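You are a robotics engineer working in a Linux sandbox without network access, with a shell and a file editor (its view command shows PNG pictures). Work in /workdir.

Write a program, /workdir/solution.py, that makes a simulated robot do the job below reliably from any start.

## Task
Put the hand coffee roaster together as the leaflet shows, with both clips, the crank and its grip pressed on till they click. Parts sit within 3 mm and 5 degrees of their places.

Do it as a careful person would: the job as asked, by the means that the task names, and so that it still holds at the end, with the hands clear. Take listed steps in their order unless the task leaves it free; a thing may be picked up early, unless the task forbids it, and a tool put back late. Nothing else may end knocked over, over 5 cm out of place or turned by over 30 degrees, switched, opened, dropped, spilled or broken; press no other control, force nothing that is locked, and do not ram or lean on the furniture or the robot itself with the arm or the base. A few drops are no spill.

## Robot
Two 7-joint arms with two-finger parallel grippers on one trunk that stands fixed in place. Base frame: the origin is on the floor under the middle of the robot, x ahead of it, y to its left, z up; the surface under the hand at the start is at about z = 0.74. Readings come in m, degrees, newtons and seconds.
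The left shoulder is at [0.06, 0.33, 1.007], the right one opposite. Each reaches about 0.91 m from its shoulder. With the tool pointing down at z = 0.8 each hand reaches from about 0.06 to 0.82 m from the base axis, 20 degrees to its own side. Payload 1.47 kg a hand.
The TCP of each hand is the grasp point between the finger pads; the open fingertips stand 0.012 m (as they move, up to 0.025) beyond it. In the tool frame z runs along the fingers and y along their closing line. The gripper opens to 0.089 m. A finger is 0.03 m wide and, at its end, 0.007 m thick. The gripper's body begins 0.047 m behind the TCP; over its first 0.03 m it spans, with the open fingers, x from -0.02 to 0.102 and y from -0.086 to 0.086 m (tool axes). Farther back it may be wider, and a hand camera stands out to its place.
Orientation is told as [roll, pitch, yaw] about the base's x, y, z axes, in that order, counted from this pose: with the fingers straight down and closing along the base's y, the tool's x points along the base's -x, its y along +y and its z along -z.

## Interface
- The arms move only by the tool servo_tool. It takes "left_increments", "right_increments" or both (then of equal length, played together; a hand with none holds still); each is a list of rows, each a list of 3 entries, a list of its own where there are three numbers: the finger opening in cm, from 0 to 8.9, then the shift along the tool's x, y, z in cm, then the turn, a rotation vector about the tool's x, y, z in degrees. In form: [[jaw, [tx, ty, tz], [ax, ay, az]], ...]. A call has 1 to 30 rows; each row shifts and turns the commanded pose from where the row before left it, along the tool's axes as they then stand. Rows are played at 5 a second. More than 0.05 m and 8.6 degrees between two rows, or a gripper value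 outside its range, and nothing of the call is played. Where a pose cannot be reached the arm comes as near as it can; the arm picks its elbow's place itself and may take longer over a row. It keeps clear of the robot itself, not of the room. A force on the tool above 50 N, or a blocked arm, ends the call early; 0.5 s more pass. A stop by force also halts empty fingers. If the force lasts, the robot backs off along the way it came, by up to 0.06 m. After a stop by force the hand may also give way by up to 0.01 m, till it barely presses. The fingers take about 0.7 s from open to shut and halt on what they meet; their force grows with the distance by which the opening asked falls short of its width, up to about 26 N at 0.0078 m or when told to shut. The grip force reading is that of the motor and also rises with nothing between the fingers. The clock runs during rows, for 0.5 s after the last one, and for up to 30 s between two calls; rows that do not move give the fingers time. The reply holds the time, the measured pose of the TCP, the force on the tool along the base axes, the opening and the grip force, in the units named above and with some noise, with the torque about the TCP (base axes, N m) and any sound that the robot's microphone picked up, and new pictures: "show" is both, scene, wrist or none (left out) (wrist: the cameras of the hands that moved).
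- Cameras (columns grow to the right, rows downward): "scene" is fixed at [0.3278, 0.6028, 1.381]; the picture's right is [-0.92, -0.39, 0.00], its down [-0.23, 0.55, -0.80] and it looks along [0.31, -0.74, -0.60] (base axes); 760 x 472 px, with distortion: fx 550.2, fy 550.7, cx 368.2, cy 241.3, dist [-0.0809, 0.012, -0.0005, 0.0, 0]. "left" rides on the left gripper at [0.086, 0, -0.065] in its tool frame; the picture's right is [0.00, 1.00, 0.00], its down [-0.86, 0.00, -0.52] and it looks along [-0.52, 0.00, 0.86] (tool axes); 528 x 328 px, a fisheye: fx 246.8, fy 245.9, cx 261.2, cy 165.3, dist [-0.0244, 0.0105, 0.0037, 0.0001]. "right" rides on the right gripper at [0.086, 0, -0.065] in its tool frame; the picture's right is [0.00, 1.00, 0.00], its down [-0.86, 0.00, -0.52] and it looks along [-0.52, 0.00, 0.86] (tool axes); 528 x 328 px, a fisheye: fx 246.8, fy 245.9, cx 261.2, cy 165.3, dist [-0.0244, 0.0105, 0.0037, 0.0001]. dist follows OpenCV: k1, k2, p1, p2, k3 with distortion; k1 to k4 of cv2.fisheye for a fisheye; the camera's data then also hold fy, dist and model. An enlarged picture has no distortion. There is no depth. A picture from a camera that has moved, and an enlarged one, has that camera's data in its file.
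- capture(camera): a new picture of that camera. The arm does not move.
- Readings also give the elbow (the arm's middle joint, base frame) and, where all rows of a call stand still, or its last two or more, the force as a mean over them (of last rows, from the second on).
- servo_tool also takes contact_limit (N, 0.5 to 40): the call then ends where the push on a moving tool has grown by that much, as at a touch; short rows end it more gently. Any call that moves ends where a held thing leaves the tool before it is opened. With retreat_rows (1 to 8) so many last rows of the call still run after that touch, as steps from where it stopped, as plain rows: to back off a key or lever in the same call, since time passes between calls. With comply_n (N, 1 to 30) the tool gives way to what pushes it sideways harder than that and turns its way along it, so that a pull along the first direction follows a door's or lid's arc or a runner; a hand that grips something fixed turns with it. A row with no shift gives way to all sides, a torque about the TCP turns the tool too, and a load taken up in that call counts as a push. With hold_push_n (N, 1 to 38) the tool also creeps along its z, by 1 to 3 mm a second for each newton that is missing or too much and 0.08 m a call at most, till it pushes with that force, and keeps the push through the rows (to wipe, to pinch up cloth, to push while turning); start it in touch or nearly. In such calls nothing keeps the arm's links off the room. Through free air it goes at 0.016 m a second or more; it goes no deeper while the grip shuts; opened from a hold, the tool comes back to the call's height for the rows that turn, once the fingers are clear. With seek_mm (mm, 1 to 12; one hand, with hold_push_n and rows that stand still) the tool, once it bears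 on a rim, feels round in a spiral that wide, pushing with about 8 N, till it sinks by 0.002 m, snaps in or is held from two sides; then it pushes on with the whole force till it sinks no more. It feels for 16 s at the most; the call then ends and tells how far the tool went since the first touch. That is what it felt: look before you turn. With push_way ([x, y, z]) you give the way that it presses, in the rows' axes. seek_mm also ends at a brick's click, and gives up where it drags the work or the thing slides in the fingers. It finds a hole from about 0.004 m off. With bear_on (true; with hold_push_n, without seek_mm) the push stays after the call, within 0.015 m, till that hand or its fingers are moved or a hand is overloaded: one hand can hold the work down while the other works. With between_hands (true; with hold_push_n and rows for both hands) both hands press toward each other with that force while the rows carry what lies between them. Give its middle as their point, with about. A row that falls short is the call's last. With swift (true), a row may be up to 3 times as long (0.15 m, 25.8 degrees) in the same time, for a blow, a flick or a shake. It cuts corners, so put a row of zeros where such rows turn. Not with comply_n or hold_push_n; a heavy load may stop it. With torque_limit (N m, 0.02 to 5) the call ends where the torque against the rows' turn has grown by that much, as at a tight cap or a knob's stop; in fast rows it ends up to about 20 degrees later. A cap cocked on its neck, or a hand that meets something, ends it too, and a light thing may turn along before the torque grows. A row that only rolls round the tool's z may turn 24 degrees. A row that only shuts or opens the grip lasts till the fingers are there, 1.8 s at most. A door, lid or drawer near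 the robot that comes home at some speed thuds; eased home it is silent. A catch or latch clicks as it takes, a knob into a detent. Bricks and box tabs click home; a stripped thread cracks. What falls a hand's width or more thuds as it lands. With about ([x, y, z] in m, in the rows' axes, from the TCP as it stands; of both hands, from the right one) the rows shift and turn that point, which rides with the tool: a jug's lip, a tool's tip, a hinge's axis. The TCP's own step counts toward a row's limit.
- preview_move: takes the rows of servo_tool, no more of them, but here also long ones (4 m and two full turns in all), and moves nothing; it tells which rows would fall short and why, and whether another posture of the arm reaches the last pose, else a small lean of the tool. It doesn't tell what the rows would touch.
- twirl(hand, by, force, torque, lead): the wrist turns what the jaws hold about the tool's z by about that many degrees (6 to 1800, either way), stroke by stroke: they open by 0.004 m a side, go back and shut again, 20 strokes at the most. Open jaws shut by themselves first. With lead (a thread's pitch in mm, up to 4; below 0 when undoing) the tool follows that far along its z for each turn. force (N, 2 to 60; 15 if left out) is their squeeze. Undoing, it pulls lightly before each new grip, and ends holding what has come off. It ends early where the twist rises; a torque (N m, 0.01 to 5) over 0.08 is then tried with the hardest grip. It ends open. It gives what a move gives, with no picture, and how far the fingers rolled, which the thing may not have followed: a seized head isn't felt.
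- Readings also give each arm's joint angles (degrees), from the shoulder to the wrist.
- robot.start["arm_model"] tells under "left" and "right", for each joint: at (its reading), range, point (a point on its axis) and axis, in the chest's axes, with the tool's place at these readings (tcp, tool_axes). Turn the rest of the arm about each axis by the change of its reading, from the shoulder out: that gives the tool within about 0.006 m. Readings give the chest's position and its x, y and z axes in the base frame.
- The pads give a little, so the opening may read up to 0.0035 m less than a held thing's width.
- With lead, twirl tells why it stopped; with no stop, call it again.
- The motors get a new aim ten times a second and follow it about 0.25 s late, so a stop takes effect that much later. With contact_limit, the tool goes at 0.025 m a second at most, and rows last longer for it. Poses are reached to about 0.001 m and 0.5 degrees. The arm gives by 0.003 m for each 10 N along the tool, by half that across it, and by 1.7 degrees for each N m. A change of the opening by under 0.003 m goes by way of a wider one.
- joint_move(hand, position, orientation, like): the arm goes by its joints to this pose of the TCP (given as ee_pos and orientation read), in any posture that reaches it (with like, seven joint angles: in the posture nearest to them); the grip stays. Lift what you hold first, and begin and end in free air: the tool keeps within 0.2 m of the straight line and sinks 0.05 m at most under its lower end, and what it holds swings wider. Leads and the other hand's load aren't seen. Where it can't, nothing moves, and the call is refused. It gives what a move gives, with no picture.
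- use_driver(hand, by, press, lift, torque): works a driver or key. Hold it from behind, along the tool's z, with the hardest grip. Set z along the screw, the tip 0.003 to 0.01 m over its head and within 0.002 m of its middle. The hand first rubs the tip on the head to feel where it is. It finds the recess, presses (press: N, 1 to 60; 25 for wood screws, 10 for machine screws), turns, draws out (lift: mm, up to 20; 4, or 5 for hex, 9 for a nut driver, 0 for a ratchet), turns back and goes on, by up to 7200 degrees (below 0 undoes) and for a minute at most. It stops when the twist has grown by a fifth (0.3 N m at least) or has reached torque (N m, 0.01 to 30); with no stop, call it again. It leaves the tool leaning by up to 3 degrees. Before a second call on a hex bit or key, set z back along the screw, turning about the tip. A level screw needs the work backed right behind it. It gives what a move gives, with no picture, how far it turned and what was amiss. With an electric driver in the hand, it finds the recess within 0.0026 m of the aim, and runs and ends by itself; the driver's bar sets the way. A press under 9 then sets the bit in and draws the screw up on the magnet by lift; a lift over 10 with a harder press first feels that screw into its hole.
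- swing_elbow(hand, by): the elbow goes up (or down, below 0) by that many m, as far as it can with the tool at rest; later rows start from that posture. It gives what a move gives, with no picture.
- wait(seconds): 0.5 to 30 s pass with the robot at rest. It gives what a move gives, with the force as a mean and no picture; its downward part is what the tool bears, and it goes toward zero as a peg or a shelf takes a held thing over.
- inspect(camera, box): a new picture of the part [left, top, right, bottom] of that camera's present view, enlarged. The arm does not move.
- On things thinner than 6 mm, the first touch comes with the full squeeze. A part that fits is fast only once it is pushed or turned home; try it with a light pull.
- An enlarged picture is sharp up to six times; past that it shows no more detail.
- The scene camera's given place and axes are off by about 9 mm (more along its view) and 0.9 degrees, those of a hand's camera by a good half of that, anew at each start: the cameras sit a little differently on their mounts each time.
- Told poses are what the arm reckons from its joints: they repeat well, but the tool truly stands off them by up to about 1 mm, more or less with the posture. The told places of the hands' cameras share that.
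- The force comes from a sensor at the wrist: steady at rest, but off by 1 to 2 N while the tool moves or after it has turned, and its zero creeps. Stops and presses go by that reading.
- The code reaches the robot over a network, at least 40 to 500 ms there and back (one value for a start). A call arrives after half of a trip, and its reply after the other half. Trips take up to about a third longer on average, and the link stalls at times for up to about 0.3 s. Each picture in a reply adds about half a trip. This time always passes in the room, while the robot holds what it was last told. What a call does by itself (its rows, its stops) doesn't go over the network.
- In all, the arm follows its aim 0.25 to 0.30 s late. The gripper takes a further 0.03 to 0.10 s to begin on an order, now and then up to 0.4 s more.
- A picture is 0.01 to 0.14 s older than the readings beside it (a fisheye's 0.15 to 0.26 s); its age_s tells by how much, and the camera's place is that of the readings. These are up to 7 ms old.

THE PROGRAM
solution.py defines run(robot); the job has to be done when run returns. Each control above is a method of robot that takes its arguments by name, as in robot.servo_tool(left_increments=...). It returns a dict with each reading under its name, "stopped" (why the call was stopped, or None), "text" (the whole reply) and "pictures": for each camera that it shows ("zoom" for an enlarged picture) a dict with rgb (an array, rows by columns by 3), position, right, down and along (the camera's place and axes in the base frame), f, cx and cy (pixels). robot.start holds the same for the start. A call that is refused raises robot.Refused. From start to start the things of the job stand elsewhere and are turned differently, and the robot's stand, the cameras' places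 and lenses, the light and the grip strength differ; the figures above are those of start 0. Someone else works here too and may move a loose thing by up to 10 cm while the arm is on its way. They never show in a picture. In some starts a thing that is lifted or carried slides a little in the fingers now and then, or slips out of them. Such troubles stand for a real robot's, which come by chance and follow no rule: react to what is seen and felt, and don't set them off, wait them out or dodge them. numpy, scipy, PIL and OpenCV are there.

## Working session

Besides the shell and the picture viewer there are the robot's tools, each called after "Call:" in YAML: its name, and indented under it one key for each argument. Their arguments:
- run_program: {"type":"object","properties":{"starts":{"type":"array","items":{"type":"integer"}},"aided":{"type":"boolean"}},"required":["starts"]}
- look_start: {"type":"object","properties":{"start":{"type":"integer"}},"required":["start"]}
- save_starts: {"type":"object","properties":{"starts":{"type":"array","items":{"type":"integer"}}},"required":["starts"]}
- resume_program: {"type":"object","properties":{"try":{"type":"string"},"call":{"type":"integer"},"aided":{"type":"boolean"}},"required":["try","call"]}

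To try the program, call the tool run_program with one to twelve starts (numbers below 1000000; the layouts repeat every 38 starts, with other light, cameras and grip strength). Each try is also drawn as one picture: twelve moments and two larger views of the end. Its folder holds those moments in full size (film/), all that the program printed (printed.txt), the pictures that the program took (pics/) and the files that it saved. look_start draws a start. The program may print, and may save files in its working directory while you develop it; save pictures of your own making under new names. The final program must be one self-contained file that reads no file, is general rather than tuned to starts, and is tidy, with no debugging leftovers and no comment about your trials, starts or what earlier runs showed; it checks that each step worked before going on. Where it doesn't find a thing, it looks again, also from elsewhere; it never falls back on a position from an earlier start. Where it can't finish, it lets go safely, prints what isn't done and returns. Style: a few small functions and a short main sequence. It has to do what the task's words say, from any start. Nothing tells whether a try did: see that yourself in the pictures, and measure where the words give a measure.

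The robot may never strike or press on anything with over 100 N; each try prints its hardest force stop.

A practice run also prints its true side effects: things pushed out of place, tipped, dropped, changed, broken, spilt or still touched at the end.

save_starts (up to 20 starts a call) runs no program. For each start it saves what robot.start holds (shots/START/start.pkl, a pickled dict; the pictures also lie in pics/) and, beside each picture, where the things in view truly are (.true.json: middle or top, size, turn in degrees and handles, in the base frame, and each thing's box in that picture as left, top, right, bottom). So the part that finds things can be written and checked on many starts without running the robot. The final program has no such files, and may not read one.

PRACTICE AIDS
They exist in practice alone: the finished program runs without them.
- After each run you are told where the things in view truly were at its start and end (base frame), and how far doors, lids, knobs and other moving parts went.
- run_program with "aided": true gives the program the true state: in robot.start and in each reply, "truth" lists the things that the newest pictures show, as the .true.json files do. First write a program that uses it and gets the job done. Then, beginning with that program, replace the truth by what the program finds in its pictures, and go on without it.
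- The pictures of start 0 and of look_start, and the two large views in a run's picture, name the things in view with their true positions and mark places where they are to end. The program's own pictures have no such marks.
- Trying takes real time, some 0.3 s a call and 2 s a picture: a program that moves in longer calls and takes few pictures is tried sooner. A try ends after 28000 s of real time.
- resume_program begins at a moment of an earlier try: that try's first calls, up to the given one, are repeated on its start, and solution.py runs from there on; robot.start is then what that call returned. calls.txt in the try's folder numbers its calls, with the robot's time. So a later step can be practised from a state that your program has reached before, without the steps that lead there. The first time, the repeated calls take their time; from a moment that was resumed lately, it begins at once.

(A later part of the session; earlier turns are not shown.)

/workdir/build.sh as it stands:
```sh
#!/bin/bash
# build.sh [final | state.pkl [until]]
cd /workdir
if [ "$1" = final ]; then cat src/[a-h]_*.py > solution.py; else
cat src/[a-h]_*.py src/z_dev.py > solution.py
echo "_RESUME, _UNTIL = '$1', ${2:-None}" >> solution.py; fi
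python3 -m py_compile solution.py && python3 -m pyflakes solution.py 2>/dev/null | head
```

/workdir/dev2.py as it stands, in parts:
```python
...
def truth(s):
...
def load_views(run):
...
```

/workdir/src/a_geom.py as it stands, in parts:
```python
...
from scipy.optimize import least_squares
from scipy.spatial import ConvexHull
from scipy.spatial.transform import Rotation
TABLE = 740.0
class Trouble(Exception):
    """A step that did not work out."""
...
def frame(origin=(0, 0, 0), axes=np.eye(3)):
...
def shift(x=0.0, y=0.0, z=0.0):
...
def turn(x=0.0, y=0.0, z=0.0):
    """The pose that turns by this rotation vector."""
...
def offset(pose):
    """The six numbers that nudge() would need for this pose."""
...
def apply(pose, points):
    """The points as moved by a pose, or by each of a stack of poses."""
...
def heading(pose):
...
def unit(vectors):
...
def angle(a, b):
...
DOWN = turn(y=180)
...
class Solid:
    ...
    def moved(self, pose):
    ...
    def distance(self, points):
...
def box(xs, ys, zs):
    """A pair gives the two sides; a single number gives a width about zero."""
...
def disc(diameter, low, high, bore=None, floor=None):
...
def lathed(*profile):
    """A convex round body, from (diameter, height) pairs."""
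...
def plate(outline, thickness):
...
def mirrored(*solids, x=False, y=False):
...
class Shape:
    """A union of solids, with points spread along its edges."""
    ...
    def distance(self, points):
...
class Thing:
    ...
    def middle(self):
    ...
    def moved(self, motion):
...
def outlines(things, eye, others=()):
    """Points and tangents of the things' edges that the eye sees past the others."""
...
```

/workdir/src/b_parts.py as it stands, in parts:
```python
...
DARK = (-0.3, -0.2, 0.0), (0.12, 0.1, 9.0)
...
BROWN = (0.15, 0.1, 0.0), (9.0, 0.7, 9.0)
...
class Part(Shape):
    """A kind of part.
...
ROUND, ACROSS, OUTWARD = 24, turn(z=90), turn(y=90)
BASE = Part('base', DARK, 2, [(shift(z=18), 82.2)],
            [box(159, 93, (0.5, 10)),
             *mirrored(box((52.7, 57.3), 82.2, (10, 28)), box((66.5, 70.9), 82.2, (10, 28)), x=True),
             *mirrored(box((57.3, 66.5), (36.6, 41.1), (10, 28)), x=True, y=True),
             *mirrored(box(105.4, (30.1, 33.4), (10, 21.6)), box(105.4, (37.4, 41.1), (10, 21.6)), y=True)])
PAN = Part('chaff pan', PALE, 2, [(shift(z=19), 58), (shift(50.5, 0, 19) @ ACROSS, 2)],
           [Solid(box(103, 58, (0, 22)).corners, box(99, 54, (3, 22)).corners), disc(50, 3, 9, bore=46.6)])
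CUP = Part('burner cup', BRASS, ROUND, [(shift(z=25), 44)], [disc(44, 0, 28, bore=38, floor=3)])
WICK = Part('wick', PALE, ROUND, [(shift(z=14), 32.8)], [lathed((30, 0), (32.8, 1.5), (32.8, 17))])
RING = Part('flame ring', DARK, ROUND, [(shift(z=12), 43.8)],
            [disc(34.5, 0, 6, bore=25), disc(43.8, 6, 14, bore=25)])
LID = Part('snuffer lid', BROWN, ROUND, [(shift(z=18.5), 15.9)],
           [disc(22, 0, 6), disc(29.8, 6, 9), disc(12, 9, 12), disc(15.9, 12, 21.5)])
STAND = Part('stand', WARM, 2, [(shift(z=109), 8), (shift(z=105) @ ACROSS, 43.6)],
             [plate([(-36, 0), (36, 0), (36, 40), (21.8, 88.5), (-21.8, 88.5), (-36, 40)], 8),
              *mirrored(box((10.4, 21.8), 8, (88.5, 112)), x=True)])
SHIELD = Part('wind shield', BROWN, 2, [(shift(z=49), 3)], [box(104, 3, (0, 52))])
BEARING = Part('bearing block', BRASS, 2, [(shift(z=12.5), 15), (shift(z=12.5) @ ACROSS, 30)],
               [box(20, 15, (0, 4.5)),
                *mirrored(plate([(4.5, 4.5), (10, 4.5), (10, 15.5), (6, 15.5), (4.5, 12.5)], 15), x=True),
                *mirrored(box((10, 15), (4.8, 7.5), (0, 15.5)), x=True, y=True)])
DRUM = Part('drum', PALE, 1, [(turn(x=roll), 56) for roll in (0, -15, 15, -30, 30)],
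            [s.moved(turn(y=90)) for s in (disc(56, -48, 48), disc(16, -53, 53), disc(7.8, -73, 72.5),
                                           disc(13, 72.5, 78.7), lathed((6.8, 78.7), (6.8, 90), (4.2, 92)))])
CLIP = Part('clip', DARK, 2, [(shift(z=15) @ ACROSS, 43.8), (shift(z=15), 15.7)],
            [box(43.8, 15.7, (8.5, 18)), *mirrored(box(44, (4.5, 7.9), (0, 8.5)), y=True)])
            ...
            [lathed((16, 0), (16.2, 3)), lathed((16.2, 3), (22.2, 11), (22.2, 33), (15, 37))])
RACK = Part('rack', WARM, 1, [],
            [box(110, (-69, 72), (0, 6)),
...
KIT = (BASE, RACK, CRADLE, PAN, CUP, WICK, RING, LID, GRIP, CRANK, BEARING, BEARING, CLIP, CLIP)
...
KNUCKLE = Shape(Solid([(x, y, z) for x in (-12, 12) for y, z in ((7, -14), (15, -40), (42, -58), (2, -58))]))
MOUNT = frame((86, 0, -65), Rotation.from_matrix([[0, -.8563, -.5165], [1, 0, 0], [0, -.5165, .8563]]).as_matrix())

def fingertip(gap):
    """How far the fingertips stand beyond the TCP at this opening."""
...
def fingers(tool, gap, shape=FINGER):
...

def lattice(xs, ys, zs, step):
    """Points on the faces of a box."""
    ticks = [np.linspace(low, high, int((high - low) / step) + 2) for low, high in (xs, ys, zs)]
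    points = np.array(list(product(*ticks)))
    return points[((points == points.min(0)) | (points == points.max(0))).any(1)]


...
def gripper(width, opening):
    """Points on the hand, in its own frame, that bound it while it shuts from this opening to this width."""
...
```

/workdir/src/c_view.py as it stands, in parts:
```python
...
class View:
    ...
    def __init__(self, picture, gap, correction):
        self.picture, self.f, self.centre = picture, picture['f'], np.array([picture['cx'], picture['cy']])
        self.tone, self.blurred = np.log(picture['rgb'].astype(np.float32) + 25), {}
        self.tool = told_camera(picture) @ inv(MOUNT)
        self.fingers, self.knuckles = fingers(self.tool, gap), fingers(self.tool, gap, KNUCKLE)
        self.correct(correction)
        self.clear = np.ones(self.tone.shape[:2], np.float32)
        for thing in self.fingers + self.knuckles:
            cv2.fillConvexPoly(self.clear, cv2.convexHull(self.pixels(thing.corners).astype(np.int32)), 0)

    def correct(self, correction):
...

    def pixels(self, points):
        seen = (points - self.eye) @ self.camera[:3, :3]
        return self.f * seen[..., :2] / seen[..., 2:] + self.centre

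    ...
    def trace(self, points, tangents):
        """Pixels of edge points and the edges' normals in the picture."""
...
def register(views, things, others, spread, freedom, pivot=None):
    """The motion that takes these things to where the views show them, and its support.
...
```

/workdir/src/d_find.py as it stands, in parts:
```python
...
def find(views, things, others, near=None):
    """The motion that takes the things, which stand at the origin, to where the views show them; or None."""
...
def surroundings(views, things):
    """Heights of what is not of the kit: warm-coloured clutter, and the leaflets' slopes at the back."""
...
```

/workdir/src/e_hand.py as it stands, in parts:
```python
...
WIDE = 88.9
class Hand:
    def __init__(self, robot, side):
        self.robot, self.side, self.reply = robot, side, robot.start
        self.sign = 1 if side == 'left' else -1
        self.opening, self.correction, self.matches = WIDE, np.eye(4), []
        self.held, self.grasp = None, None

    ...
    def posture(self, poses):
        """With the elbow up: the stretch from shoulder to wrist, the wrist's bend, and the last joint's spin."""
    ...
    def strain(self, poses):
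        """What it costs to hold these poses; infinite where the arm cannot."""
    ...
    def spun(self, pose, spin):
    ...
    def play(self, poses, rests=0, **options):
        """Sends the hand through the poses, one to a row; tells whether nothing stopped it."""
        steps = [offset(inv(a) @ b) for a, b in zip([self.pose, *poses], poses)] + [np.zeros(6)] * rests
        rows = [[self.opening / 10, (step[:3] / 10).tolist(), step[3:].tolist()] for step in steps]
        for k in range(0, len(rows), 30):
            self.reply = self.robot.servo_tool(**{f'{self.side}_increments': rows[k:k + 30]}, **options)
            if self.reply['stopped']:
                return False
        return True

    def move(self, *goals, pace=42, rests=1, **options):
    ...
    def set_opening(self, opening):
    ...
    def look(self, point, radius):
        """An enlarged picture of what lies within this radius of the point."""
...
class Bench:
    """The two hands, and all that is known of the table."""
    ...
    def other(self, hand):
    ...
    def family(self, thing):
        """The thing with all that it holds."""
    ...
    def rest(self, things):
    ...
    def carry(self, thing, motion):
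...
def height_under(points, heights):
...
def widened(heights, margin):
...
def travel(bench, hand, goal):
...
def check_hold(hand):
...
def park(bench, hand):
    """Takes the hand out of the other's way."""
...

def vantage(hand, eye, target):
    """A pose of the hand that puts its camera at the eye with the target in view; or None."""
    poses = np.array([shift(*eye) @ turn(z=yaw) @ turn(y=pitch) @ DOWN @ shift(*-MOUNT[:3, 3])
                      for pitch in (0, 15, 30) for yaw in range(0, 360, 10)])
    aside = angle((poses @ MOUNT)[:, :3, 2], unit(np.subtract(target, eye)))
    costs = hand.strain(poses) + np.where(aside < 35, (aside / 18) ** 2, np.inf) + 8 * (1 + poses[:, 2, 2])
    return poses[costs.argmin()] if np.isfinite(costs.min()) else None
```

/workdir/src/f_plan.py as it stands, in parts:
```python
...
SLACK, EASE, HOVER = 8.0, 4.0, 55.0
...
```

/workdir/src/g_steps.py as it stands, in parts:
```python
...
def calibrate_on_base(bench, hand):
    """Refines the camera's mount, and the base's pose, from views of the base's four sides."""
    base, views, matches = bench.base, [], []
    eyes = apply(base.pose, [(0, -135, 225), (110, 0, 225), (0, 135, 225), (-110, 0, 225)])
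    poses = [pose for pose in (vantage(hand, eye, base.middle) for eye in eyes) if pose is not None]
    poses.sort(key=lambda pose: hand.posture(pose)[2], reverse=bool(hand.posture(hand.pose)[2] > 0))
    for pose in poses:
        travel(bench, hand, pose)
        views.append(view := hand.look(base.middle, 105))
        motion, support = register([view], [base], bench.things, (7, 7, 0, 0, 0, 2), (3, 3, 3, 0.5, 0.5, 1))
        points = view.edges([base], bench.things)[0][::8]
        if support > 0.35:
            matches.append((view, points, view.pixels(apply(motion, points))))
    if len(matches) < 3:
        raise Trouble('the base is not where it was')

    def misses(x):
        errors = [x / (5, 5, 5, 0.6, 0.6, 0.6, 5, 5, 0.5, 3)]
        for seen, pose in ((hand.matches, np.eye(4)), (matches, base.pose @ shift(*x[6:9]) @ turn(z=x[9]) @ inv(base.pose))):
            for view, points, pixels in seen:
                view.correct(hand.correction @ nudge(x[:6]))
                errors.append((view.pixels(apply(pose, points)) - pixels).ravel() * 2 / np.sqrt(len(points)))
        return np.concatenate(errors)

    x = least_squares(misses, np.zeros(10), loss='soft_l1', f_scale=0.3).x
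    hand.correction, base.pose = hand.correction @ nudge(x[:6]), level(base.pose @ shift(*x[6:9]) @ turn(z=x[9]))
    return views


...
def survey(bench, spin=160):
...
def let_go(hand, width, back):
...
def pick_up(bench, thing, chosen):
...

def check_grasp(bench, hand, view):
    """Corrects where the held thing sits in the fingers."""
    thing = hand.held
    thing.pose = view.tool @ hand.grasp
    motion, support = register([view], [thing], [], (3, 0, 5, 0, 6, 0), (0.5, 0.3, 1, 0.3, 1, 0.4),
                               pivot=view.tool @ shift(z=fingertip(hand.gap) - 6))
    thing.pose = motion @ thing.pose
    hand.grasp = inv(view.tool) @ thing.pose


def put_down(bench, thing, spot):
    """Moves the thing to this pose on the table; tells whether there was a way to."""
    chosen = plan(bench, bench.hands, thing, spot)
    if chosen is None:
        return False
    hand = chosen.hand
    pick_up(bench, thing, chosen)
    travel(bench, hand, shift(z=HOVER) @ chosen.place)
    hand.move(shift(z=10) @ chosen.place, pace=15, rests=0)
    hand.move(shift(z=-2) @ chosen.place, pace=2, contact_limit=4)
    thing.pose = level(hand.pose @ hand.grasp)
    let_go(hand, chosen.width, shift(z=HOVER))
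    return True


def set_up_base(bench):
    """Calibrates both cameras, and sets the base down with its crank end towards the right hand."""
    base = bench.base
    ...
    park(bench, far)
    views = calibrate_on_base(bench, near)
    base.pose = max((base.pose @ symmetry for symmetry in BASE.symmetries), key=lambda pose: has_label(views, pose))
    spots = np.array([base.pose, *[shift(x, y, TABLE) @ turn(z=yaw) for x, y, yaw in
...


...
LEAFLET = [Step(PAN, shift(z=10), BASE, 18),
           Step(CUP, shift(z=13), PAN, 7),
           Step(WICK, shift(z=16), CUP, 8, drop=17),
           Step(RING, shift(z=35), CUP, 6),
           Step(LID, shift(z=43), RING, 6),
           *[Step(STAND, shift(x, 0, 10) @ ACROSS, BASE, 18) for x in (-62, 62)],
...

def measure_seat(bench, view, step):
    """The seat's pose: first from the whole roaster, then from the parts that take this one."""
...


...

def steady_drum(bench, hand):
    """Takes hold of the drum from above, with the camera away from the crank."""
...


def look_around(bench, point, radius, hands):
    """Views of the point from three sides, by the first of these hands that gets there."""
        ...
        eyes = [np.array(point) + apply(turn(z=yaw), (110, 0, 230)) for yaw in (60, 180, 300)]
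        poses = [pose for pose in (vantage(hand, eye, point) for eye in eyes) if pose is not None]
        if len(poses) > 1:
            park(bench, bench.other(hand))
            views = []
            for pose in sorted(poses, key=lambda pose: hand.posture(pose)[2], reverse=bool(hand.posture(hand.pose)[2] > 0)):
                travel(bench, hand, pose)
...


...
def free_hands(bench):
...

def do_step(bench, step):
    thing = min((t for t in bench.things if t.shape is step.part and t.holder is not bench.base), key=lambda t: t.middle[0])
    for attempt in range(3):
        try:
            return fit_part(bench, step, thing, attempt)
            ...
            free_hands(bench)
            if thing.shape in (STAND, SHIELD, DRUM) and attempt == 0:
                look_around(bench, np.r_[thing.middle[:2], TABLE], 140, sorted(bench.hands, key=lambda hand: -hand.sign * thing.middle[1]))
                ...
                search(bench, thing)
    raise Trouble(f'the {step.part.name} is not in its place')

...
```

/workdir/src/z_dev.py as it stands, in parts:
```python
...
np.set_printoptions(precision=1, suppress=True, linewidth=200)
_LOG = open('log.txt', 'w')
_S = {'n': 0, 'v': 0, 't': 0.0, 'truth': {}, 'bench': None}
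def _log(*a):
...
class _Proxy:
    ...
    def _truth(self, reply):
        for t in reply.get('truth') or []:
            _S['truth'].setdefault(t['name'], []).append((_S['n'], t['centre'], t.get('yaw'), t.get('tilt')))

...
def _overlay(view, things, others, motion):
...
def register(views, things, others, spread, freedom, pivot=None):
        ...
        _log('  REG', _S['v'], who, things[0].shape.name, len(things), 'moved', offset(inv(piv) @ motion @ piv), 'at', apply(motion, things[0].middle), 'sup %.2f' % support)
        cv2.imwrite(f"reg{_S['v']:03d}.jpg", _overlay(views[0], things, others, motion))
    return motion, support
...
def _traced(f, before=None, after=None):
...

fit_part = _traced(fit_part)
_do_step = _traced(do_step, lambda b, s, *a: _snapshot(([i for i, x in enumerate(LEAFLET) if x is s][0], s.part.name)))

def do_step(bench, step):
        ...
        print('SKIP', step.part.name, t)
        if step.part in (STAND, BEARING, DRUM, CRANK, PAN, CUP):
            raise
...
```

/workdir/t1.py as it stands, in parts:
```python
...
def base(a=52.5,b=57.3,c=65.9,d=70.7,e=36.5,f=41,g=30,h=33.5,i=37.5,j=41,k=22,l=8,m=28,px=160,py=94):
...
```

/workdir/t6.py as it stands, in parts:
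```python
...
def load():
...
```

View /workdir/v/a.png

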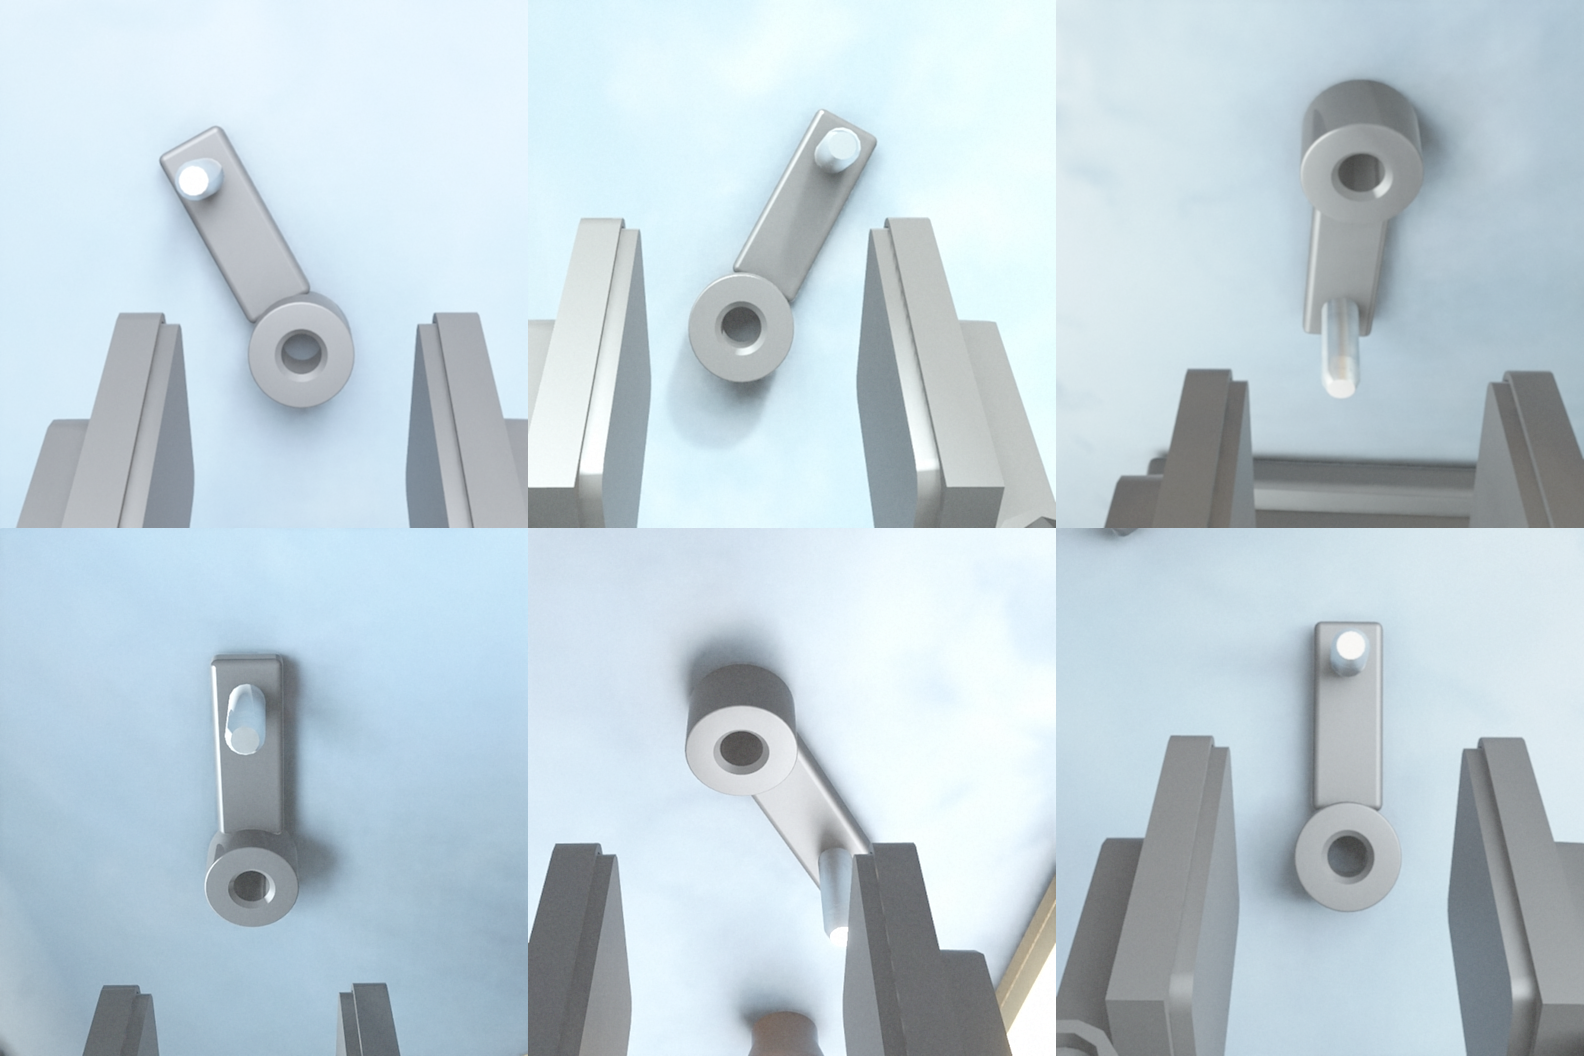

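```bash
cd /workdir && cp -r src old/src_009 && python3 - <<'E'
import re
def sub(f,a,b,c=1):
    s=open(f).read();assert a in s,(f,a);open(f,'w').write(s.replace(a,b,c))
f='src/b_parts.py'
sub(f,"BASE = Part('base', DARK, 2,","BASE = Part('base', DARK, 1,")
s=open(f).read()
i,j=s.index("CLIP = Part("),s.index("RACK = Part(")
s=s[:i]+'''CLIP = Part('clip', DARK, 2, [(shift(z=15) @ ACROSS, 44), (shift(z=15), 15.7)],
            [box(43.6, 15.5, (8.9, 17.8)),
             *mirrored(plate([(4.5, 8.9), (7.75, 8.9), (7.75, 1.6), (5.6, 0), (4.5, 1.6)], 43.6).moved(ACROSS), y=True)])
CRANK = Part('crank', DARK, 1, [(shift(z=11), 20), (shift(z=11) @ ACROSS, 20)],
             [disc(20, 0, 14, bore=7.6), box((9, 45.8), 13.1, (0, 6)),
              lathed((7, 6), (7, 24), (5, 26)).moved(shift(38))])
GRIP = Part('grip', BROWN, ROUND, [(shift(z=30), 22)],
            [disc(17, 0, 8.2), lathed((17, 8.2), (22, 12), (22, 32.6), (15, 36.5))])
'''+s[j:]
open(f,'w').write(s)
sub(f,"MOUNT = frame(","PALM = Shape(box(46, 110, (-150, -47)), box((58, 107), 56, (-92, -66)))\nMOUNT = frame(")
f='src/c_view.py'
sub(f,"        self.correct(correction)\n        self.clear","        self.limbs = [*self.fingers, *self.knuckles, Thing(PALM, self.tool)]\n        self.correct(correction)\n        self.clear")
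sub(f,"    def pixels(self, points):",'''    def anchor(self, motion):
        """Moves the camera so that things which it showed as moved by this motion are in their places."""
        self.camera = inv(motion) @ self.camera
        self.eye = self.camera[:3, 3]

    def pixels(self, points):''')
f='src/e_hand.py'
sub(f,"self.held, self.grasp = None, None","self.held, self.grasp, self.clicked = None, None, False")
sub(f,"            if self.reply['stopped']:","            self.clicked |= 'snap' in self.reply['text']\n            if self.reply['stopped']:")
s=open(f).read()
i=s.index("def vantage(")
s=s[:i]+'''BEARINGS = np.array([turn(z=yaw) @ turn(y=pitch) @ DOWN @ shift(*-MOUNT[:3, 3])
                     for pitch in (0, 15, 30, 45) for yaw in range(0, 360, 10)])


def vantage(hand, eye, target):
    """The handiest pose that puts the hand's camera at the eye with the target in view, and what it costs."""
    poses = shift(*eye) @ BEARINGS
    aside = angle((poses @ MOUNT)[:, :3, 2], unit(np.subtract(target, eye)))
    costs = hand.strain(poses) + np.where(aside < 35, (aside / 18) ** 2, np.inf) + 8 * (1 + poses[:, 2, 2])
    costs += abs(hand.posture(poses)[2] - hand.posture(hand.pose)[2]) / 200
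    return poses[costs.argmin()], costs.min()


def vantages(hand, eyes, target):
    """The poses for those of these eyes that the hand gets to, in the order that spins it least."""
    poses = [pose for pose, cost in (vantage(hand, eye, target) for eye in eyes) if cost < np.inf]
    return sorted(poses, key=lambda pose: hand.posture(pose)[2], reverse=bool(hand.posture(hand.pose)[2] > 0))
'''
open(f,'w').write(s)
f='src/g_steps.py'
sub(f,'''    poses = [pose for pose in (vantage(hand, eye, base.middle) for eye in eyes) if pose is not None]
    poses.sort(key=lambda pose: hand.posture(pose)[2], reverse=bool(hand.posture(hand.pose)[2] > 0))
    for pose in poses:
''','''    for pose in vantages(hand, eyes, base.middle):
''')
sub(f,"max((base.pose @ symmetry for symmetry in BASE.symmetries), key","max((base.pose, base.pose @ turn(z=180)), key")
sub(f,'''        poses = [pose for pose in (vantage(hand, eye, point) for eye in eyes) if pose is not None]
''','''        poses = vantages(hand, eyes, point)
''')
sub(f,"for pose in sorted(poses, key=lambda pose: hand.posture(pose)[2], reverse=bool(hand.posture(hand.pose)[2] > 0)):","for pose in poses:")
s=open(f).read()
i,j=s.index("def check_grasp("),s.index("def put_down(")
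s=s[:i]+s[j:]
i,j=s.index("def measure_seat("),s.index("def steady_drum(")
s=s[:i]+'''def takers(bench, step):
    """The parts of the roaster that take this step's part."""
    seat = (bench.base.pose @ step.seat)[None, :3, 3]
    return [t for t in bench.family(bench.base)
            if t.shape is step.taker and t.shape.distance(apply(inv(t.pose), seat)) < 60]


def looseness(things, eyes, others):
    """How loosely views from these eyes would fix where the things are."""
    sights = [(eye, *outlines(things, eye, others)) for eye in eyes]
    normals = np.concatenate([unit(np.cross(tangents, points - eye)) for eye, points, tangents in sights])
    return np.sqrt(np.trace(inv(normals.T @ normals * things[0].shape.radius / 25 + np.eye(3))))


def watch(bench, hand, step):
    """Sends the idle hand to where its camera adds most to that of the busy one."""
    idle, point, own = bench.other(hand), hand.held.middle, (hand.pose @ MOUNT)[:3, 3]
    heights, others = widened(bench.heights([]), 25), [*bench.things, *limbs(hand.pose, hand.gap)]
    busy, posts = KDTree(apply(hand.pose, gripper(0, WIDE))), []
    for yaw, pitch in product(range(10, 180, 20), (22, 38, 58)):
        eye = point + apply(turn(z=yaw * idle.sign) @ turn(y=-pitch), (330, 0, 0))
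        pose, cost = vantage(idle, eye, point)
        points = apply(pose, gripper(0, WIDE)[::3])
        if cost < np.inf and (points[:, 2] > height_under(points, heights) + 25).all() and busy.query(points)[0].min() > 70:
            doubt = sum(looseness(things, (own, eye), others) for things in ([hand.held], takers(bench, step)))
            posts.append((doubt + cost / 100, pose))
    if not posts:
        raise Trouble('the other hand finds no place to watch from')
    travel(bench, idle, min(posts, key=lambda post: post[0])[1])


def look_at_roaster(bench, hand, point):
    """Views of the point by both hands, tied to the roaster, whose pose is corrected by them."""
    views = [hand.look(point, 85), bench.other(hand).look(point, 105)]
    roaster, others = bench.family(bench.base), [*bench.things, *views[0].limbs]
    motion, support = register(views, roaster, others, (4, 4, 0, 0, 0, 1.5), (1, 1, 0, 0, 0, 0.3))
    if support < 0.3:
        raise Trouble('the roaster is not where it was')
    bench.carry(bench.base, motion)
    for view in views:
        view.anchor(register([view], roaster, others, (1.5, 1.5, 1.5, 0, 0, 0), (1, 1, 0.5, 0, 0, 0))[0])
    return views, others


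def align(bench, hand, step, spread):
    """The pose of the hand at which the held part would be in its seat, as both cameras see the two."""
    thing, seat = hand.held, bench.base.pose @ step.seat
    check_hold(hand)
    views, others = look_at_roaster(bench, hand, (thing.middle + seat[:3, 3]) / 2)
    seat = register(views, takers(bench, step), others, (1.5, 1.5, 0, 0, 0, 0), (1, 1, 0.3, 0, 0, 0.1))[0] @ bench.base.pose @ step.seat
    motion, support = register(views, [thing], others, np.multiply((1, 0, 1, 0, 1.5, 0), spread), (1, 1, 1, 0.4, 1.5, 0.4),
                               pivot=hand.pose @ shift(z=fingertip(hand.gap) - 6))
    if support < 0.3:
        raise Trouble(f'the {step.part.name} is not in the fingers as it was')
    hand.grasp = inv(hand.pose) @ motion @ thing.pose
    goals = seat @ shift(z=step.drop) @ step.part.symmetries @ inv(hand.grasp)
    return max(goals, key=lambda goal: np.trace(goal[:3, :3].T @ hand.pose[:3, :3]))


def insert(bench, hand, step, way):
    """Brings the held part into its seat, backing out and looking again where it catches."""
    goal = align(bench, hand, step, 7)
    for attempt in range(5):
        mouth = shift(*-way * (step.entry + 4))
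        hand.move(mouth @ goal, pace=12, rests=2)
        goal = align(bench, hand, step, 2.5)
        goal = goal @ shift(*np.random.normal(0, 0.15 * attempt, 3))
        hand.move(mouth @ goal, rests=1)
        hand.move(mouth @ goal, shift(*way * (0 if step.drop else 2.5)) @ goal, pace=2.5, contact_limit=3.5)
        check_hold(hand)
        short = (goal - hand.pose)[:3, 3] @ way
        if short < (step.entry - 3 if step.press else 2):
            return goal
    raise Trouble(f'the {step.part.name} stops {short:.0f} mm short of its seat')


def press_home(bench, hand, step, goal, way):
    """Pushes the part on till it clicks; the other hand holds the drum against a push from the side."""
    sideways = abs(way[2]) < 0.5
    for force in (6, step.press):
        if not hand.clicked:
            if sideways and force > 6:
                park(bench, bench.other(hand))
                steady_drum(bench, bench.other(hand))
            hand.move(shift(*way * ((goal - hand.pose)[:3, 3] @ way + force / 2)) @ hand.pose, pace=1.5, contact_limit=force)


'''+s[j:]
i=s.index("    hand = chosen.hand\n    place = inv(target)")
s=s[:i]+'''    hand, idle = chosen.hand, bench.other(chosen.hand)
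    pick_up(bench, thing, chosen)
    if sideways:
        travel(bench, hand, shift(*-way * 30) @ back @ chosen.place)
        hand.move(back @ chosen.place, rests=2)
    else:
        travel(bench, hand, back @ chosen.place)
    check_hold(hand)
    watch(bench, hand, step)
    hand.clicked = False
    goal = insert(bench, hand, step, way)
    if step.press:
        press_home(bench, hand, step, goal, way)
    thing.pose, thing.holder = bench.base.pose @ step.seat, bench.base
    let_go(hand, chosen.width, shift(*-way * HOVER))
    if idle.opening == 0:
        let_go(idle, 56, shift(z=HOVER))
    if step.part is CLIP and not hand.clicked:
        tap(bench, hand, thing, step)
    check_seated(bench, hand, thing)


def tap(bench, hand, thing, step):
    """Presses on the part's top with the shut fingers."""
    top = apply(thing.pose, (0, 0, thing.shape.high[2] + fingertip(0)))
    poses = [shift(*top) @ turn(z=heading(thing.pose) + yaw) @ DOWN for yaw in (0, 180)]
    pose = min(poses, key=hand.strain)
    hand.opening = 0
    travel(bench, hand, shift(z=30) @ pose)
    hand.move(shift(z=12) @ pose, rests=1)
    for force in (15, 25, 38):
        if not hand.clicked:
            hand.move(shift(z=-15) @ pose, pace=1.5, contact_limit=force)
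    hand.move(shift(z=HOVER) @ pose, pace=20, rests=2)
    hand.set_opening(40)


def check_seated(bench, hand, thing):
    views, others = look_at_roaster(bench, hand, thing.middle)
    motion, support = register(views, [thing], others, (3, 3, 3, 0, 0, 0), (1, 1, 1, 1, 1, 1))
'''
open(f,'w').write(s)
sub('src/a_geom.py',"import ConvexHull","import ConvexHull, KDTree")
sub('src/b_parts.py',"def lattice(",'''def limbs(tool, gap):
    return [*fingers(tool, gap), *fingers(tool, gap, KNUCKLE), Thing(PALM, tool)]


def lattice(''')
sub('src/c_view.py',"[*self.fingers, *self.knuckles, Thing(PALM, self.tool)]","[*self.fingers, *self.knuckles, Thing(PALM, self.tool)]")
E
sed -n '/^def search/,/^def fit_part/p' src/g_steps.py | head -5; python3 - <<'E'
import pickle
T=pickle.load(open('/workdir/runs/009_start9/truth.pkl','rb'))
for k,v in T.items(): print(k,len(v),v[-1])
E
cat shots/9/pics/*scene*.true.json | head -c 900
```

```text
def search(bench, thing):
    """Finds a thing again that is not where it was thought to be."""
    root = thing.holder if thing.holder not in (None, bench.base) else thing
    family, near = bench.family(root), np.r_[root.middle[:2], TABLE]
    views = look_around(bench, near, 140, sorted(bench.hands, key=lambda hand: -hand.sign * near[1]))
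iron roaster base 340 (339, [0.537, 0.039, 0.754], -80.0, 0)
chaff pan 340 (339, [0.538, 0.04, 0.761], 100.0, 0)
brass burner cup 340 (339, [0.539, 0.04, 0.768], 87.0, 0)
felt wick pad 340 (339, [0.54, 0.039, 0.766], 34.0, 0)
black flame ring 340 (339, [0.539, 0.04, 0.783], 47.0, 0)
snuffer lid 340 (339, [0.54, 0.04, 0.794], 71.0, 0)
copper wind shield 680 (339, [0.502, 0.033, 0.776], 100.0, 0)
red drum stand 680 (339, [0.548, -0.023, 0.806], -170.0, 0)
brass bearing block 680 (339, [0.528, 0.101, 0.846], 10.0, 0)
pierced steel drum 340 (339, [0.539, 0.033, 0.847], -171.0, 90)
black keeper clip 680 (339, [0.527, 0.101, 0.864], 9.0, 1)
roaster crank 340 (339, [0.551, -0.049, 0.83], -171.0, 90)
{"time_s": 0.0, "things": [{"name": "iron roaster base", "centre": [0.538, 0.038, 0.754], "size": [0.16, 0.094, 0.028], "yaw": -80.0, "tilt": 0, "foot_top_z": [0.74, 0.768], "box": [348, 204, 429, 286]}, {"name": "chaff pan", "centre": [0.668, 0.049, 0.751], "size": [0.103, 0.058, 0.022], "yaw": 87.0, "tilt": 0, "foot_top_z": [0.74, 0.762], "box": [319, 178, 373, 228]}, {"name": "brass burner cup", "centre": [0.337, -0.038, 0.754], "size": [0.044, 0.044, 0.028], "yaw": 108.0, "tilt": 0, "foot_top_z": [0.74, 0.768], "box": [469, 281, 493, 304]}, {"name": "felt wick pad", "centre": [0.549, 0.261, 0.748], "size": [0.033, 0.033, 0.017], "yaw": 64.0, "tilt": 0, "foot_top_z": [0.74, 0.757], "box": [294, 299, 309, 311]}, {"name": "black flame ring", "centre": [0.537, 0.171, 0.747], "size": [0.044, 0.044, 0.014], "yaw": 64.0, "tilt": 0, "foot_top_z": [0.74, 0.754], "box": [329, 273, 351, 294]}, 
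```

```bash
cd /workdir && python3 - <<'E'
def sub(f,a,b,c=1):
    s=open(f).read();assert a in s,(f,a);open(f,'w').write(s.replace(a,b,c))
f='src/z_dev.py'
sub(f,"        for t in reply.get('truth') or []:\n","        _S['now'] = reply.get('truth') or _S.get('now')\n        for t in reply.get('truth') or []:\n")
sub(f,'''cv2.imwrite(f"reg{_S['v']:03d}.jpg", _overlay(views[0], things, others, motion))''','''cv2.imwrite(f"reg{_S['v']:03d}.jpg", np.hstack([cv2.resize(_overlay(v, things, others, motion), (528, 528)) for v in views[:2]]))''')
sub(f,"fit_part = _traced(fit_part)\n",'''_NAMES = {'base': BASE, 'pan': PAN, 'cup': CUP, 'wick': WICK, 'flame': RING, 'lid': LID, 'stand': STAND, 'shield': SHIELD, 'bearing': BEARING,
          'steel drum': DRUM, 'keeper clip': CLIP, 'roaster crank': CRANK}


def _true(part):
    out = []
    for t in _S['now'] or []:
        if 'mill' not in t['name'] and any(k in t['name'] and p is part for k, p in _NAMES.items()):
            c = 1000 * np.array(t['centre'])
            thing = Thing(part, shift(*c) @ turn(z=t['yaw'] + 90 * (part is DRUM)) @ shift(*-part.middle))
            thing.tilt = abs(t['tilt'] - 90 * (part is DRUM))
            out.append(thing)
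    return out


def _tell_truth(bench, thing):
    c = _true(thing.shape)
    if c:
        t = min(c, key=lambda t: norm(t.middle - thing.middle))
        _log('  TRUE', thing.shape.name, 'minus believed', t.middle - thing.middle, 'tilt', t.tilt, 'yaw', round(heading(t.pose)), round(heading(thing.pose)))


if _CHEAT:
    def take_stock(bench):
        views = survey(bench, 160)
        for part in KIT[:3] + KIT[3:8] + (CRANK, BEARING, CLIP, GRIP):
            if _true(part):
                for t in _true(part):
                    t.pose[2, 3] = TABLE
                    bench.things.append(t)
                continue
            holder = Thing(part, np.eye(4))
            things = [holder, *[Thing(held, pose, holder) for held, pose in part.load]]
            motion = find(views, things, bench.things + [Thing(Shape(box(900, (385, 600), 50)), shift(600, 0, TABLE))] * (part is GRIP))
            if motion is not None:
                bench.things += things
                bench.carry(holder, motion)
        bench.base, bench.ground = bench.things[0], surroundings(views, bench.things)

    def search(bench, thing):
        root = thing.holder if thing.holder not in (None, bench.base) else thing
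        cands = _true(thing.shape)
        for mate in [t for t in bench.things if t.shape is thing.shape and t is not thing]:
            cands = sorted(cands, key=lambda c: norm(c.middle - mate.middle))[1:]
        near = np.r_[(cands[0] if cands else thing).middle[:2], TABLE]
        _log('  SEARCH', thing.shape.name, 'believed', thing.middle, 'true', [(c.middle, c.tilt) for c in cands])
        views = look_around(bench, near, 140, sorted(bench.hands, key=lambda hand: -hand.sign * near[1]))
        if thing.shape is GRIP:
            pose = find(views, [Thing(GRIP, np.eye(4))], bench.rest([thing]), near)
            if pose is None:
                raise Trouble('grip lost')
            thing.pose = pose
            return
        if not cands or cands[0].tilt > 4 or cands[0].pose[2, 3] > TABLE + (35 if thing.shape is DRUM else 8):
            raise Trouble('lies askew')
        if root is not thing:
            bench.carry(root, cands[0].pose @ inv(thing.pose) if norm(cands[0].middle - thing.middle) > 10 and angle(cands[0].pose[:3, 0], thing.pose[:3, 0]) < 90 else np.eye(4))
        else:
            thing.pose = cands[0].pose

    _set_up = set_up_base

    def set_up_base(bench):
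        try:
            _set_up(bench)
        except Trouble as t:
            _log('  TROUBLE base', t)
            free_hands(bench)
            search(bench, bench.base)
            _set_up(bench)

fit_part = _traced(fit_part, None, lambda o, b, s, t, a: _tell_truth(b, t))
insert = _traced(insert, None, lambda o, b, h, s, w: _log('  inserted; hand minus goal', offset(inv(o) @ h.pose), 'clicked', h.clicked))
align = _traced(align, None, lambda o, b, h, s, w: _log('  GOAL', o[:3, 3], offset(o @ DOWN)[3:]))
''')
sub(f,"        if step.part in (STAND, BEARING, DRUM, CRANK, PAN, CUP):","        if step.part in (STAND, BEARING, DRUM, CRANK):")
sub(f,"def do_step(bench, step):\n    try:","def do_step(bench, step):\n    if not any(t.shape is step.part for t in bench.things):\n        return\n    try:")
sub(f,"_LOG = open(","_CHEAT = True\n_LOG = open(")
f='src/g_steps.py'
s=open(f).read()
i,j=s.index("            if thing.shape in (STAND, SHIELD, DRUM) and attempt == 0:"),s.index("    raise Trouble(f'the {step.part.name} is not in its place')")
s=s[:i]+"            search(bench, thing)\n"+s[j:]
open(f,'w').write(s)
E
./build.sh; cat > t24.py <<'E'
# dry run of watch() on logged states
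from dev2 import *
import sys
class R: 
    start={}
run=sys.argv[1]
def fake(side,pose,gap):
    h=Hand(R,side);h.reply={f'{side}_orientation':Rotation.from_matrix((pose@DOWN)[:3,:3]).as_euler('xyz',degrees=True),f'{side}_ee_pos':pose[:3,3]/1000,f'{side}_finger_gap':gap/1000};return h
def travel(b,h,p): 
    e=(p@MOUNT)[:3,3]-b.other(h).held.middle;o=(b.other(h).pose@MOUNT)[:3,3]-b.other(h).held.middle
    print('   ',h.side,p[:3,3].round(),'az %.0f el %.0f'%(np.degrees(np.arctan2(e[1],e[0])),90-angle(unit(e),np.array([0,0,1]))),'own az %.0f'%np.degrees(np.arctan2(o[1],o[0])),'ang %.0f'%angle(unit(e),unit(o)),'tilt %.0f'%angle(p[:3,2],np.array([0,0,-1])),np.array(h.posture(p)).round())
k=0
for v in load_views(run):
    if v.who=='fit_part' and v.held:
        b=Bench(R);b.things=v.things;b.base=v.things[0];o='left' if v.side=='right' else 'right'
        h=fake(v.side,v.tool,v.gap);i=fake(o,shift(340,390*(-h.sign),1000)@DOWN,40);i=fake(o,i.spun(i.pose,-120*i.sign),40)
        b.hands=[h,i];h.held=v.held;v.held.pose=v.tool@v.grasp
        st=min([s for s in LEAFLET if s.part is v.held.shape],key=lambda s:norm((b.base.pose@s.seat)[:3,3]-v.held.middle))
        t=time.process_time();print(st.part.name,end='')
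        try: watch(b,h,st)
        except Trouble as e: print(e)
        if k==0 or st.part is GRIP: print('cpu',time.process_time()-t)
        k+=1
E
export OMP_NUM_THREADS=1 OPENBLAS_NUM_THREADS=1; python3 t24.py 009_start9; python3 t24.py 009_start11
```

```text
chaff panthe other hand finds no place to watch from
cpu 0.10310351100000004
burner cupchaff panTraceback (most recent call last):
  File "/workdir/t24.py", line 20, in <module>
    try: watch(b,h,st)
         ~~~~~^^^^^^^^
  File "/workdir/src/g_steps.py", line 218, in watch
    travel(bench, idle, min(posts, key=lambda post: post[0])[1])
    ~~~~~~^^^^^^^^^^^^^^^^^^^^^^^^^^^^^^^^^^^^^^^^^^^^^^^^^^^^^^
  File "/workdir/src/e_hand.py", line 150, in travel
    hand.move(*route(bench, hand, goal), pace=48, rests=2)
    ~~~~~~~~~^^^^^^^^^^^^^^^^^^^^^^^^^^^^^^^^^^^^^^^^^^^^^
  File "/workdir/src/e_hand.py", line 60, in move
    return self.play(poses, rests, **options)
           ~~~~~~~~~^^^^^^^^^^^^^^^^^^^^^^^^^
  File "/workdir/src/e_hand.py", line 52, in play
    self.reply = self.robot.servo_tool(**{f'{self.side}_increments': rows[k:k + 30]}, **options)
                 ^^^^^^^^^^^^^^^^^^^^^
AttributeError: type object 'R' has no attribute 'servo_tool'
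Traceback (most recent call last):
  File "/workdir/t24.py", line 20, in <module>
    try: watch(b,h,st)
         ~~~~~^^^^^^^^
  File "/workdir/src/g_steps.py", line 218, in watch
    travel(bench, idle, min(posts, key=lambda post: post[0])[1])
    ~~~~~~^^^^^^^^^^^^^^^^^^^^^^^^^^^^^^^^^^^^^^^^^^^^^^^^^^^^^^
  File "/workdir/src/e_hand.py", line 150, in travel
    hand.move(*route(bench, hand, goal), pace=48, rests=2)
    ~~~~~~~~~^^^^^^^^^^^^^^^^^^^^^^^^^^^^^^^^^^^^^^^^^^^^^
  File "/workdir/src/e_hand.py", line 60, in move
    return self.play(poses, rests, **options)
           ~~~~~~~~~^^^^^^^^^^^^^^^^^^^^^^^^^
  File "/workdir/src/e_hand.py", line 52, in play
    self.reply = self.robot.servo_tool(**{f'{self.side}_increments': rows[k:k + 30]}, **options)
                 ^^^^^^^^^^^^^^^^^^^^^
AttributeError: type object 'R' has no attribute 'servo_tool'
```

```bash
cd /workdir && sed -i 's/^k=0$/import dev2;dev2.travel=travel;k=0/' t24.py && python3 - <<'E'
def sub(f,a,b,c=1):
    s=open(f).read();assert a in s,(f,a);open(f,'w').write(s.replace(a,b,c))
f='src/g_steps.py'
sub(f,"for yaw, pitch in product(range(10, 180, 20), (22, 38, 58)):","for yaw, pitch, distance in product(range(10, 180, 20), (24, 38, 55), (330, 420)):")
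sub(f,"(330, 0, 0))","(distance, 0, 0))")
sub(f,"posts.append((doubt + cost / 100, pose))","posts.append((doubt + cost / 100 + distance / 1500, pose))")
E
export OMP_NUM_THREADS=1 OPENBLAS_NUM_THREADS=1; python3 t24.py 009_start9; python3 t24.py 009_start11
```

```text
chaff pan    right [326.   2. 874.] az -170 el 24 own az 100 ang 73 tilt 0 [368.  46. 139.]
cpu 0.7081997990000002
burner cup    right [369.  -7. 938.] az -170 el 38 own az 10 ang 97 tilt 0 [411.  58. 134.]
wick    right [ 612. -165.  885.] az -70 el 24 own az -65 ang 23 tilt 0 [516.  57. -87.]
flame ring    right [ 464. -164.  883.] az -110 el 24 own az -110 ang 22 tilt 0 [ 381.   48. -132.]
snuffer lid    right [ 465. -121.  964.] az -110 el 38 own az 70 ang 105 tilt 0 [ 431.   62. -127.]
stand    right [666. -64. 920.] az -50 el 24 own az -81 ang 38 tilt 0 [607.  74. -74.]
stand    right [ 548. -237.  919.] az -90 el 24 own az -170 ang 65 tilt 0 [ 450.   57. -101.]
wind shield    right [361.   7. 891.] az -170 el 24 own az -80 ang 70 tilt 0 [398.  50. 142.]
wind shield    right [291.  -4. 890.] az -170 el 24 own az -80 ang 78 tilt 0 [349.  49. 135.]
wind shield    right [290.  -4. 889.] az -170 el 24 own az -80 ang 78 tilt 0 [347.  49. 135.]
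bearing block    right [ 454. -102.  965.] az -110 el 24 own az -170 ang 52 tilt 0 [ 431.   62. -140.]
bearing block    right [ 622. -225.  965.] az -70 el 24 own az 10 ang 66 tilt 0 [537.  69. -81.]
drum    left [327.  68. 959.] az 170 el 24 own az 100 ang 60 tilt 0 [ 359.   61. -146.]
clip    right [ 602. -103.  966.] az -70 el 24 own az -80 ang 27 tilt 0 [551.  70. -93.]
clip    left [475. 182. 965.] az 110 el 24 own az 100 ang 26 tilt 0 [418.  62. 130.]
crank    left [697.  76. 899.] az 50 el 24 own az -89 ang 137 tilt 0 [626.  76.  72.]
grip    left [393. -61. 947.] az 170 el 38 own az -80 ang 70 tilt 0 [ 476.   62. -130.]
cpu 0.9257765720000002
chaff pan    right [357.   7. 873.] az -170 el 24 own az 92 ang 82 tilt 0 [390.  47. 141.]
cpu 1.0133868880000003
burner cup    right [360.   7. 869.] az -170 el 24 own az 2 ang 110 tilt 0 [390.  46. 142.]
wick    left [446. 171. 953.] az 130 el 38 own az -58 ang 96 tilt 0 [392.  60. 142.]
flame ring    right [400.  -1. 953.] az -170 el 38 own az 2 ang 95 tilt 0 [442.  61. 136.]
snuffer lid    right [400.  -2. 964.] az -170 el 38 own az 1 ang 95 tilt 0 [446.  63. 136.]
stand    right [ 552. -140. 1044.] az -90 el 38 own az -88 ang 17 tilt 0 [ 534.   78. -101.]
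stand    right [ 572. -233.  919.] az -90 el 24 own az 1 ang 72 tilt 0 [ 472.   58. -101.]
wind shield    right [395.   8. 889.] az -170 el 24 own az 92 ang 74 tilt 0 [420.  51. 145.]
wind shield    right [394.   6. 889.] az -170 el 24 own az -88 ang 65 tilt 0 [418.  51. 145.]
wind shield    right [322.   5. 888.] az -170 el 24 own az -89 ang 71 tilt 0 [372.  49. 138.]
wind shield    right [322.   5. 890.] az -170 el 24 own az 92 ang 85 tilt 0 [373.  49. 138.]
bearing block    right [642. -96. 965.] az -70 el 24 own az 1 ang 60 tilt 0 [588.  75. -92.]
bearing block    left [499. 185. 964.] az 110 el 24 own az -178 ang 64 tilt 0 [437.  62. 128.]
drum    left [359.  74. 959.] az 170 el 24 own az 92 ang 67 tilt 0 [ 375.   61. -149.]
drum    left [357.  73. 960.] az 170 el 24 own az 92 ang 65 tilt 0 [ 375.   61. -149.]
clip    left [430. 272. 966.] az 130 el 24 own az 91 ang 37 tilt 0 [363.  63. 139.]
crank    left [675.  59. 968.] az 50 el 38 own az -88 ang 78 tilt 0 [631.  84.  64.]
```

```bash
cd /workdir && python3 - <<'E'
def sub(f,a,b,c=1):
    s=open(f).read();assert a in s,(f,a);open(f,'w').write(s.replace(a,b,c))
f='src/g_steps.py'
sub(f,"posts.append((doubt + cost / 100 + distance / 1500, pose))","apart = norm(np.cross(unit(eye - point), unit(own - point)))\n            posts.append((doubt + 0.2 / apart + cost / 100 + distance / 1500, pose))")
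E
export OMP_NUM_THREADS=1 OPENBLAS_NUM_THREADS=1; python3 t24.py 009_start9 | cut -c1-80; ./build.sh; sed -n '/^def fit_part/,/^def tap/p' solution.py
```

```text
chaff pan    right [326.   2. 874.] az -170 el 24 own az 100 ang 73 tilt 0 [368.
cpu 0.7580936950000001
burner cup    right [369.  -7. 938.] az -170 el 38 own az 10 ang 97 tilt 0 [411.
wick    right [327.   0. 885.] az -170 el 24 own az -65 ang 82 tilt 0 [370.  48.
flame ring    right [325.   1. 883.] az -170 el 24 own az -110 ang 52 tilt 0 [37
snuffer lid    right [ 539. -135.  964.] az -90 el 38 own az 70 ang 102 tilt 0 [
stand    right [666. -64. 920.] az -50 el 24 own az -81 ang 38 tilt 0 [607.  74.
stand    right [ 621. -224.  919.] az -70 el 24 own az -170 ang 77 tilt 0 [520. 
wind shield    right [361.   7. 891.] az -170 el 24 own az -80 ang 70 tilt 0 [39
wind shield    right [291.  -4. 890.] az -170 el 24 own az -80 ang 78 tilt 0 [34
wind shield    right [290.  -4. 889.] az -170 el 24 own az -80 ang 78 tilt 0 [34
bearing block    right [666. -65. 965.] az -50 el 24 own az -170 ang 92 tilt 0 [
bearing block    right [ 548. -238.  965.] az -90 el 24 own az 10 ang 79 tilt 0 
drum    left [327.  68. 959.] az 170 el 24 own az 100 ang 60 tilt 0 [ 359.   61.
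clip    right [341.  -8. 966.] az -150 el 24 own az -80 ang 59 tilt 0 [407.  62.
clip    left [687. 144. 965.] az 50 el 24 own az 100 ang 46 tilt 0 [613.  79.  6
crank    left [415.  12. 968.] az 150 el 38 own az -89 ang 118 tilt 0 [ 451.   6
grip    left [418.  -6. 947.] az 150 el 38 own az -80 ang 79 tilt 0 [ 455.   61.
cpu 0.8714829769999994
def fit_part(bench, step, thing, attempt):
    lift = shift(z=step.drop)
    target = bench.base.pose @ step.seat @ lift
    way = -target[:3, 2]
    sideways, back = abs(way[2]) < 0.5, shift(*-way * (step.entry + 25))
    hands = bench.hands[1:] if sideways else bench.hands
    chosen = plan(bench, hands, thing, target, attempt, hover=back)
    if chosen is None:
        for yaw in range(0, 360, 45):
            spots = np.array([shift(x, y, TABLE) @ turn(z=yaw) for x in range(340, 621, 20) for y in range(-260, 1, 20)])
            spot = spots[open_spots(bench, thing, spots).argmax()]
            was, thing.pose = thing.pose, spot
            onward, thing.pose = plan(bench, hands, thing, target, hover=back), was
            if onward and put_down(bench, thing, spot):
                break
        chosen = plan(bench, hands, thing, target, hover=back)
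    if chosen is None:
        raise Trouble(f'no way to take the {step.part.name} to its seat')
    hand, idle = chosen.hand, bench.other(chosen.hand)
    pick_up(bench, thing, chosen)
    if sideways:
        travel(bench, hand, shift(*-way * 30) @ back @ chosen.place)
        hand.move(back @ chosen.place, rests=2)
    else:
        travel(bench, hand, back @ chosen.place)
    check_hold(hand)
    watch(bench, hand, step)
    hand.clicked = False
    goal = insert(bench, hand, step, way)
    if step.press:
        press_home(bench, hand, step, goal, way)
    thing.pose, thing.holder = bench.base.pose @ step.seat, bench.base
    let_go(hand, chosen.width, shift(*-way * HOVER))
    if idle.opening == 0:
        let_go(idle, 56, shift(z=HOVER))
    if step.part is CLIP and not hand.clicked:
        tap(bench, hand, thing, step)
    check_seated(bench, hand, thing)


def tap(bench, hand, thing, step):
```

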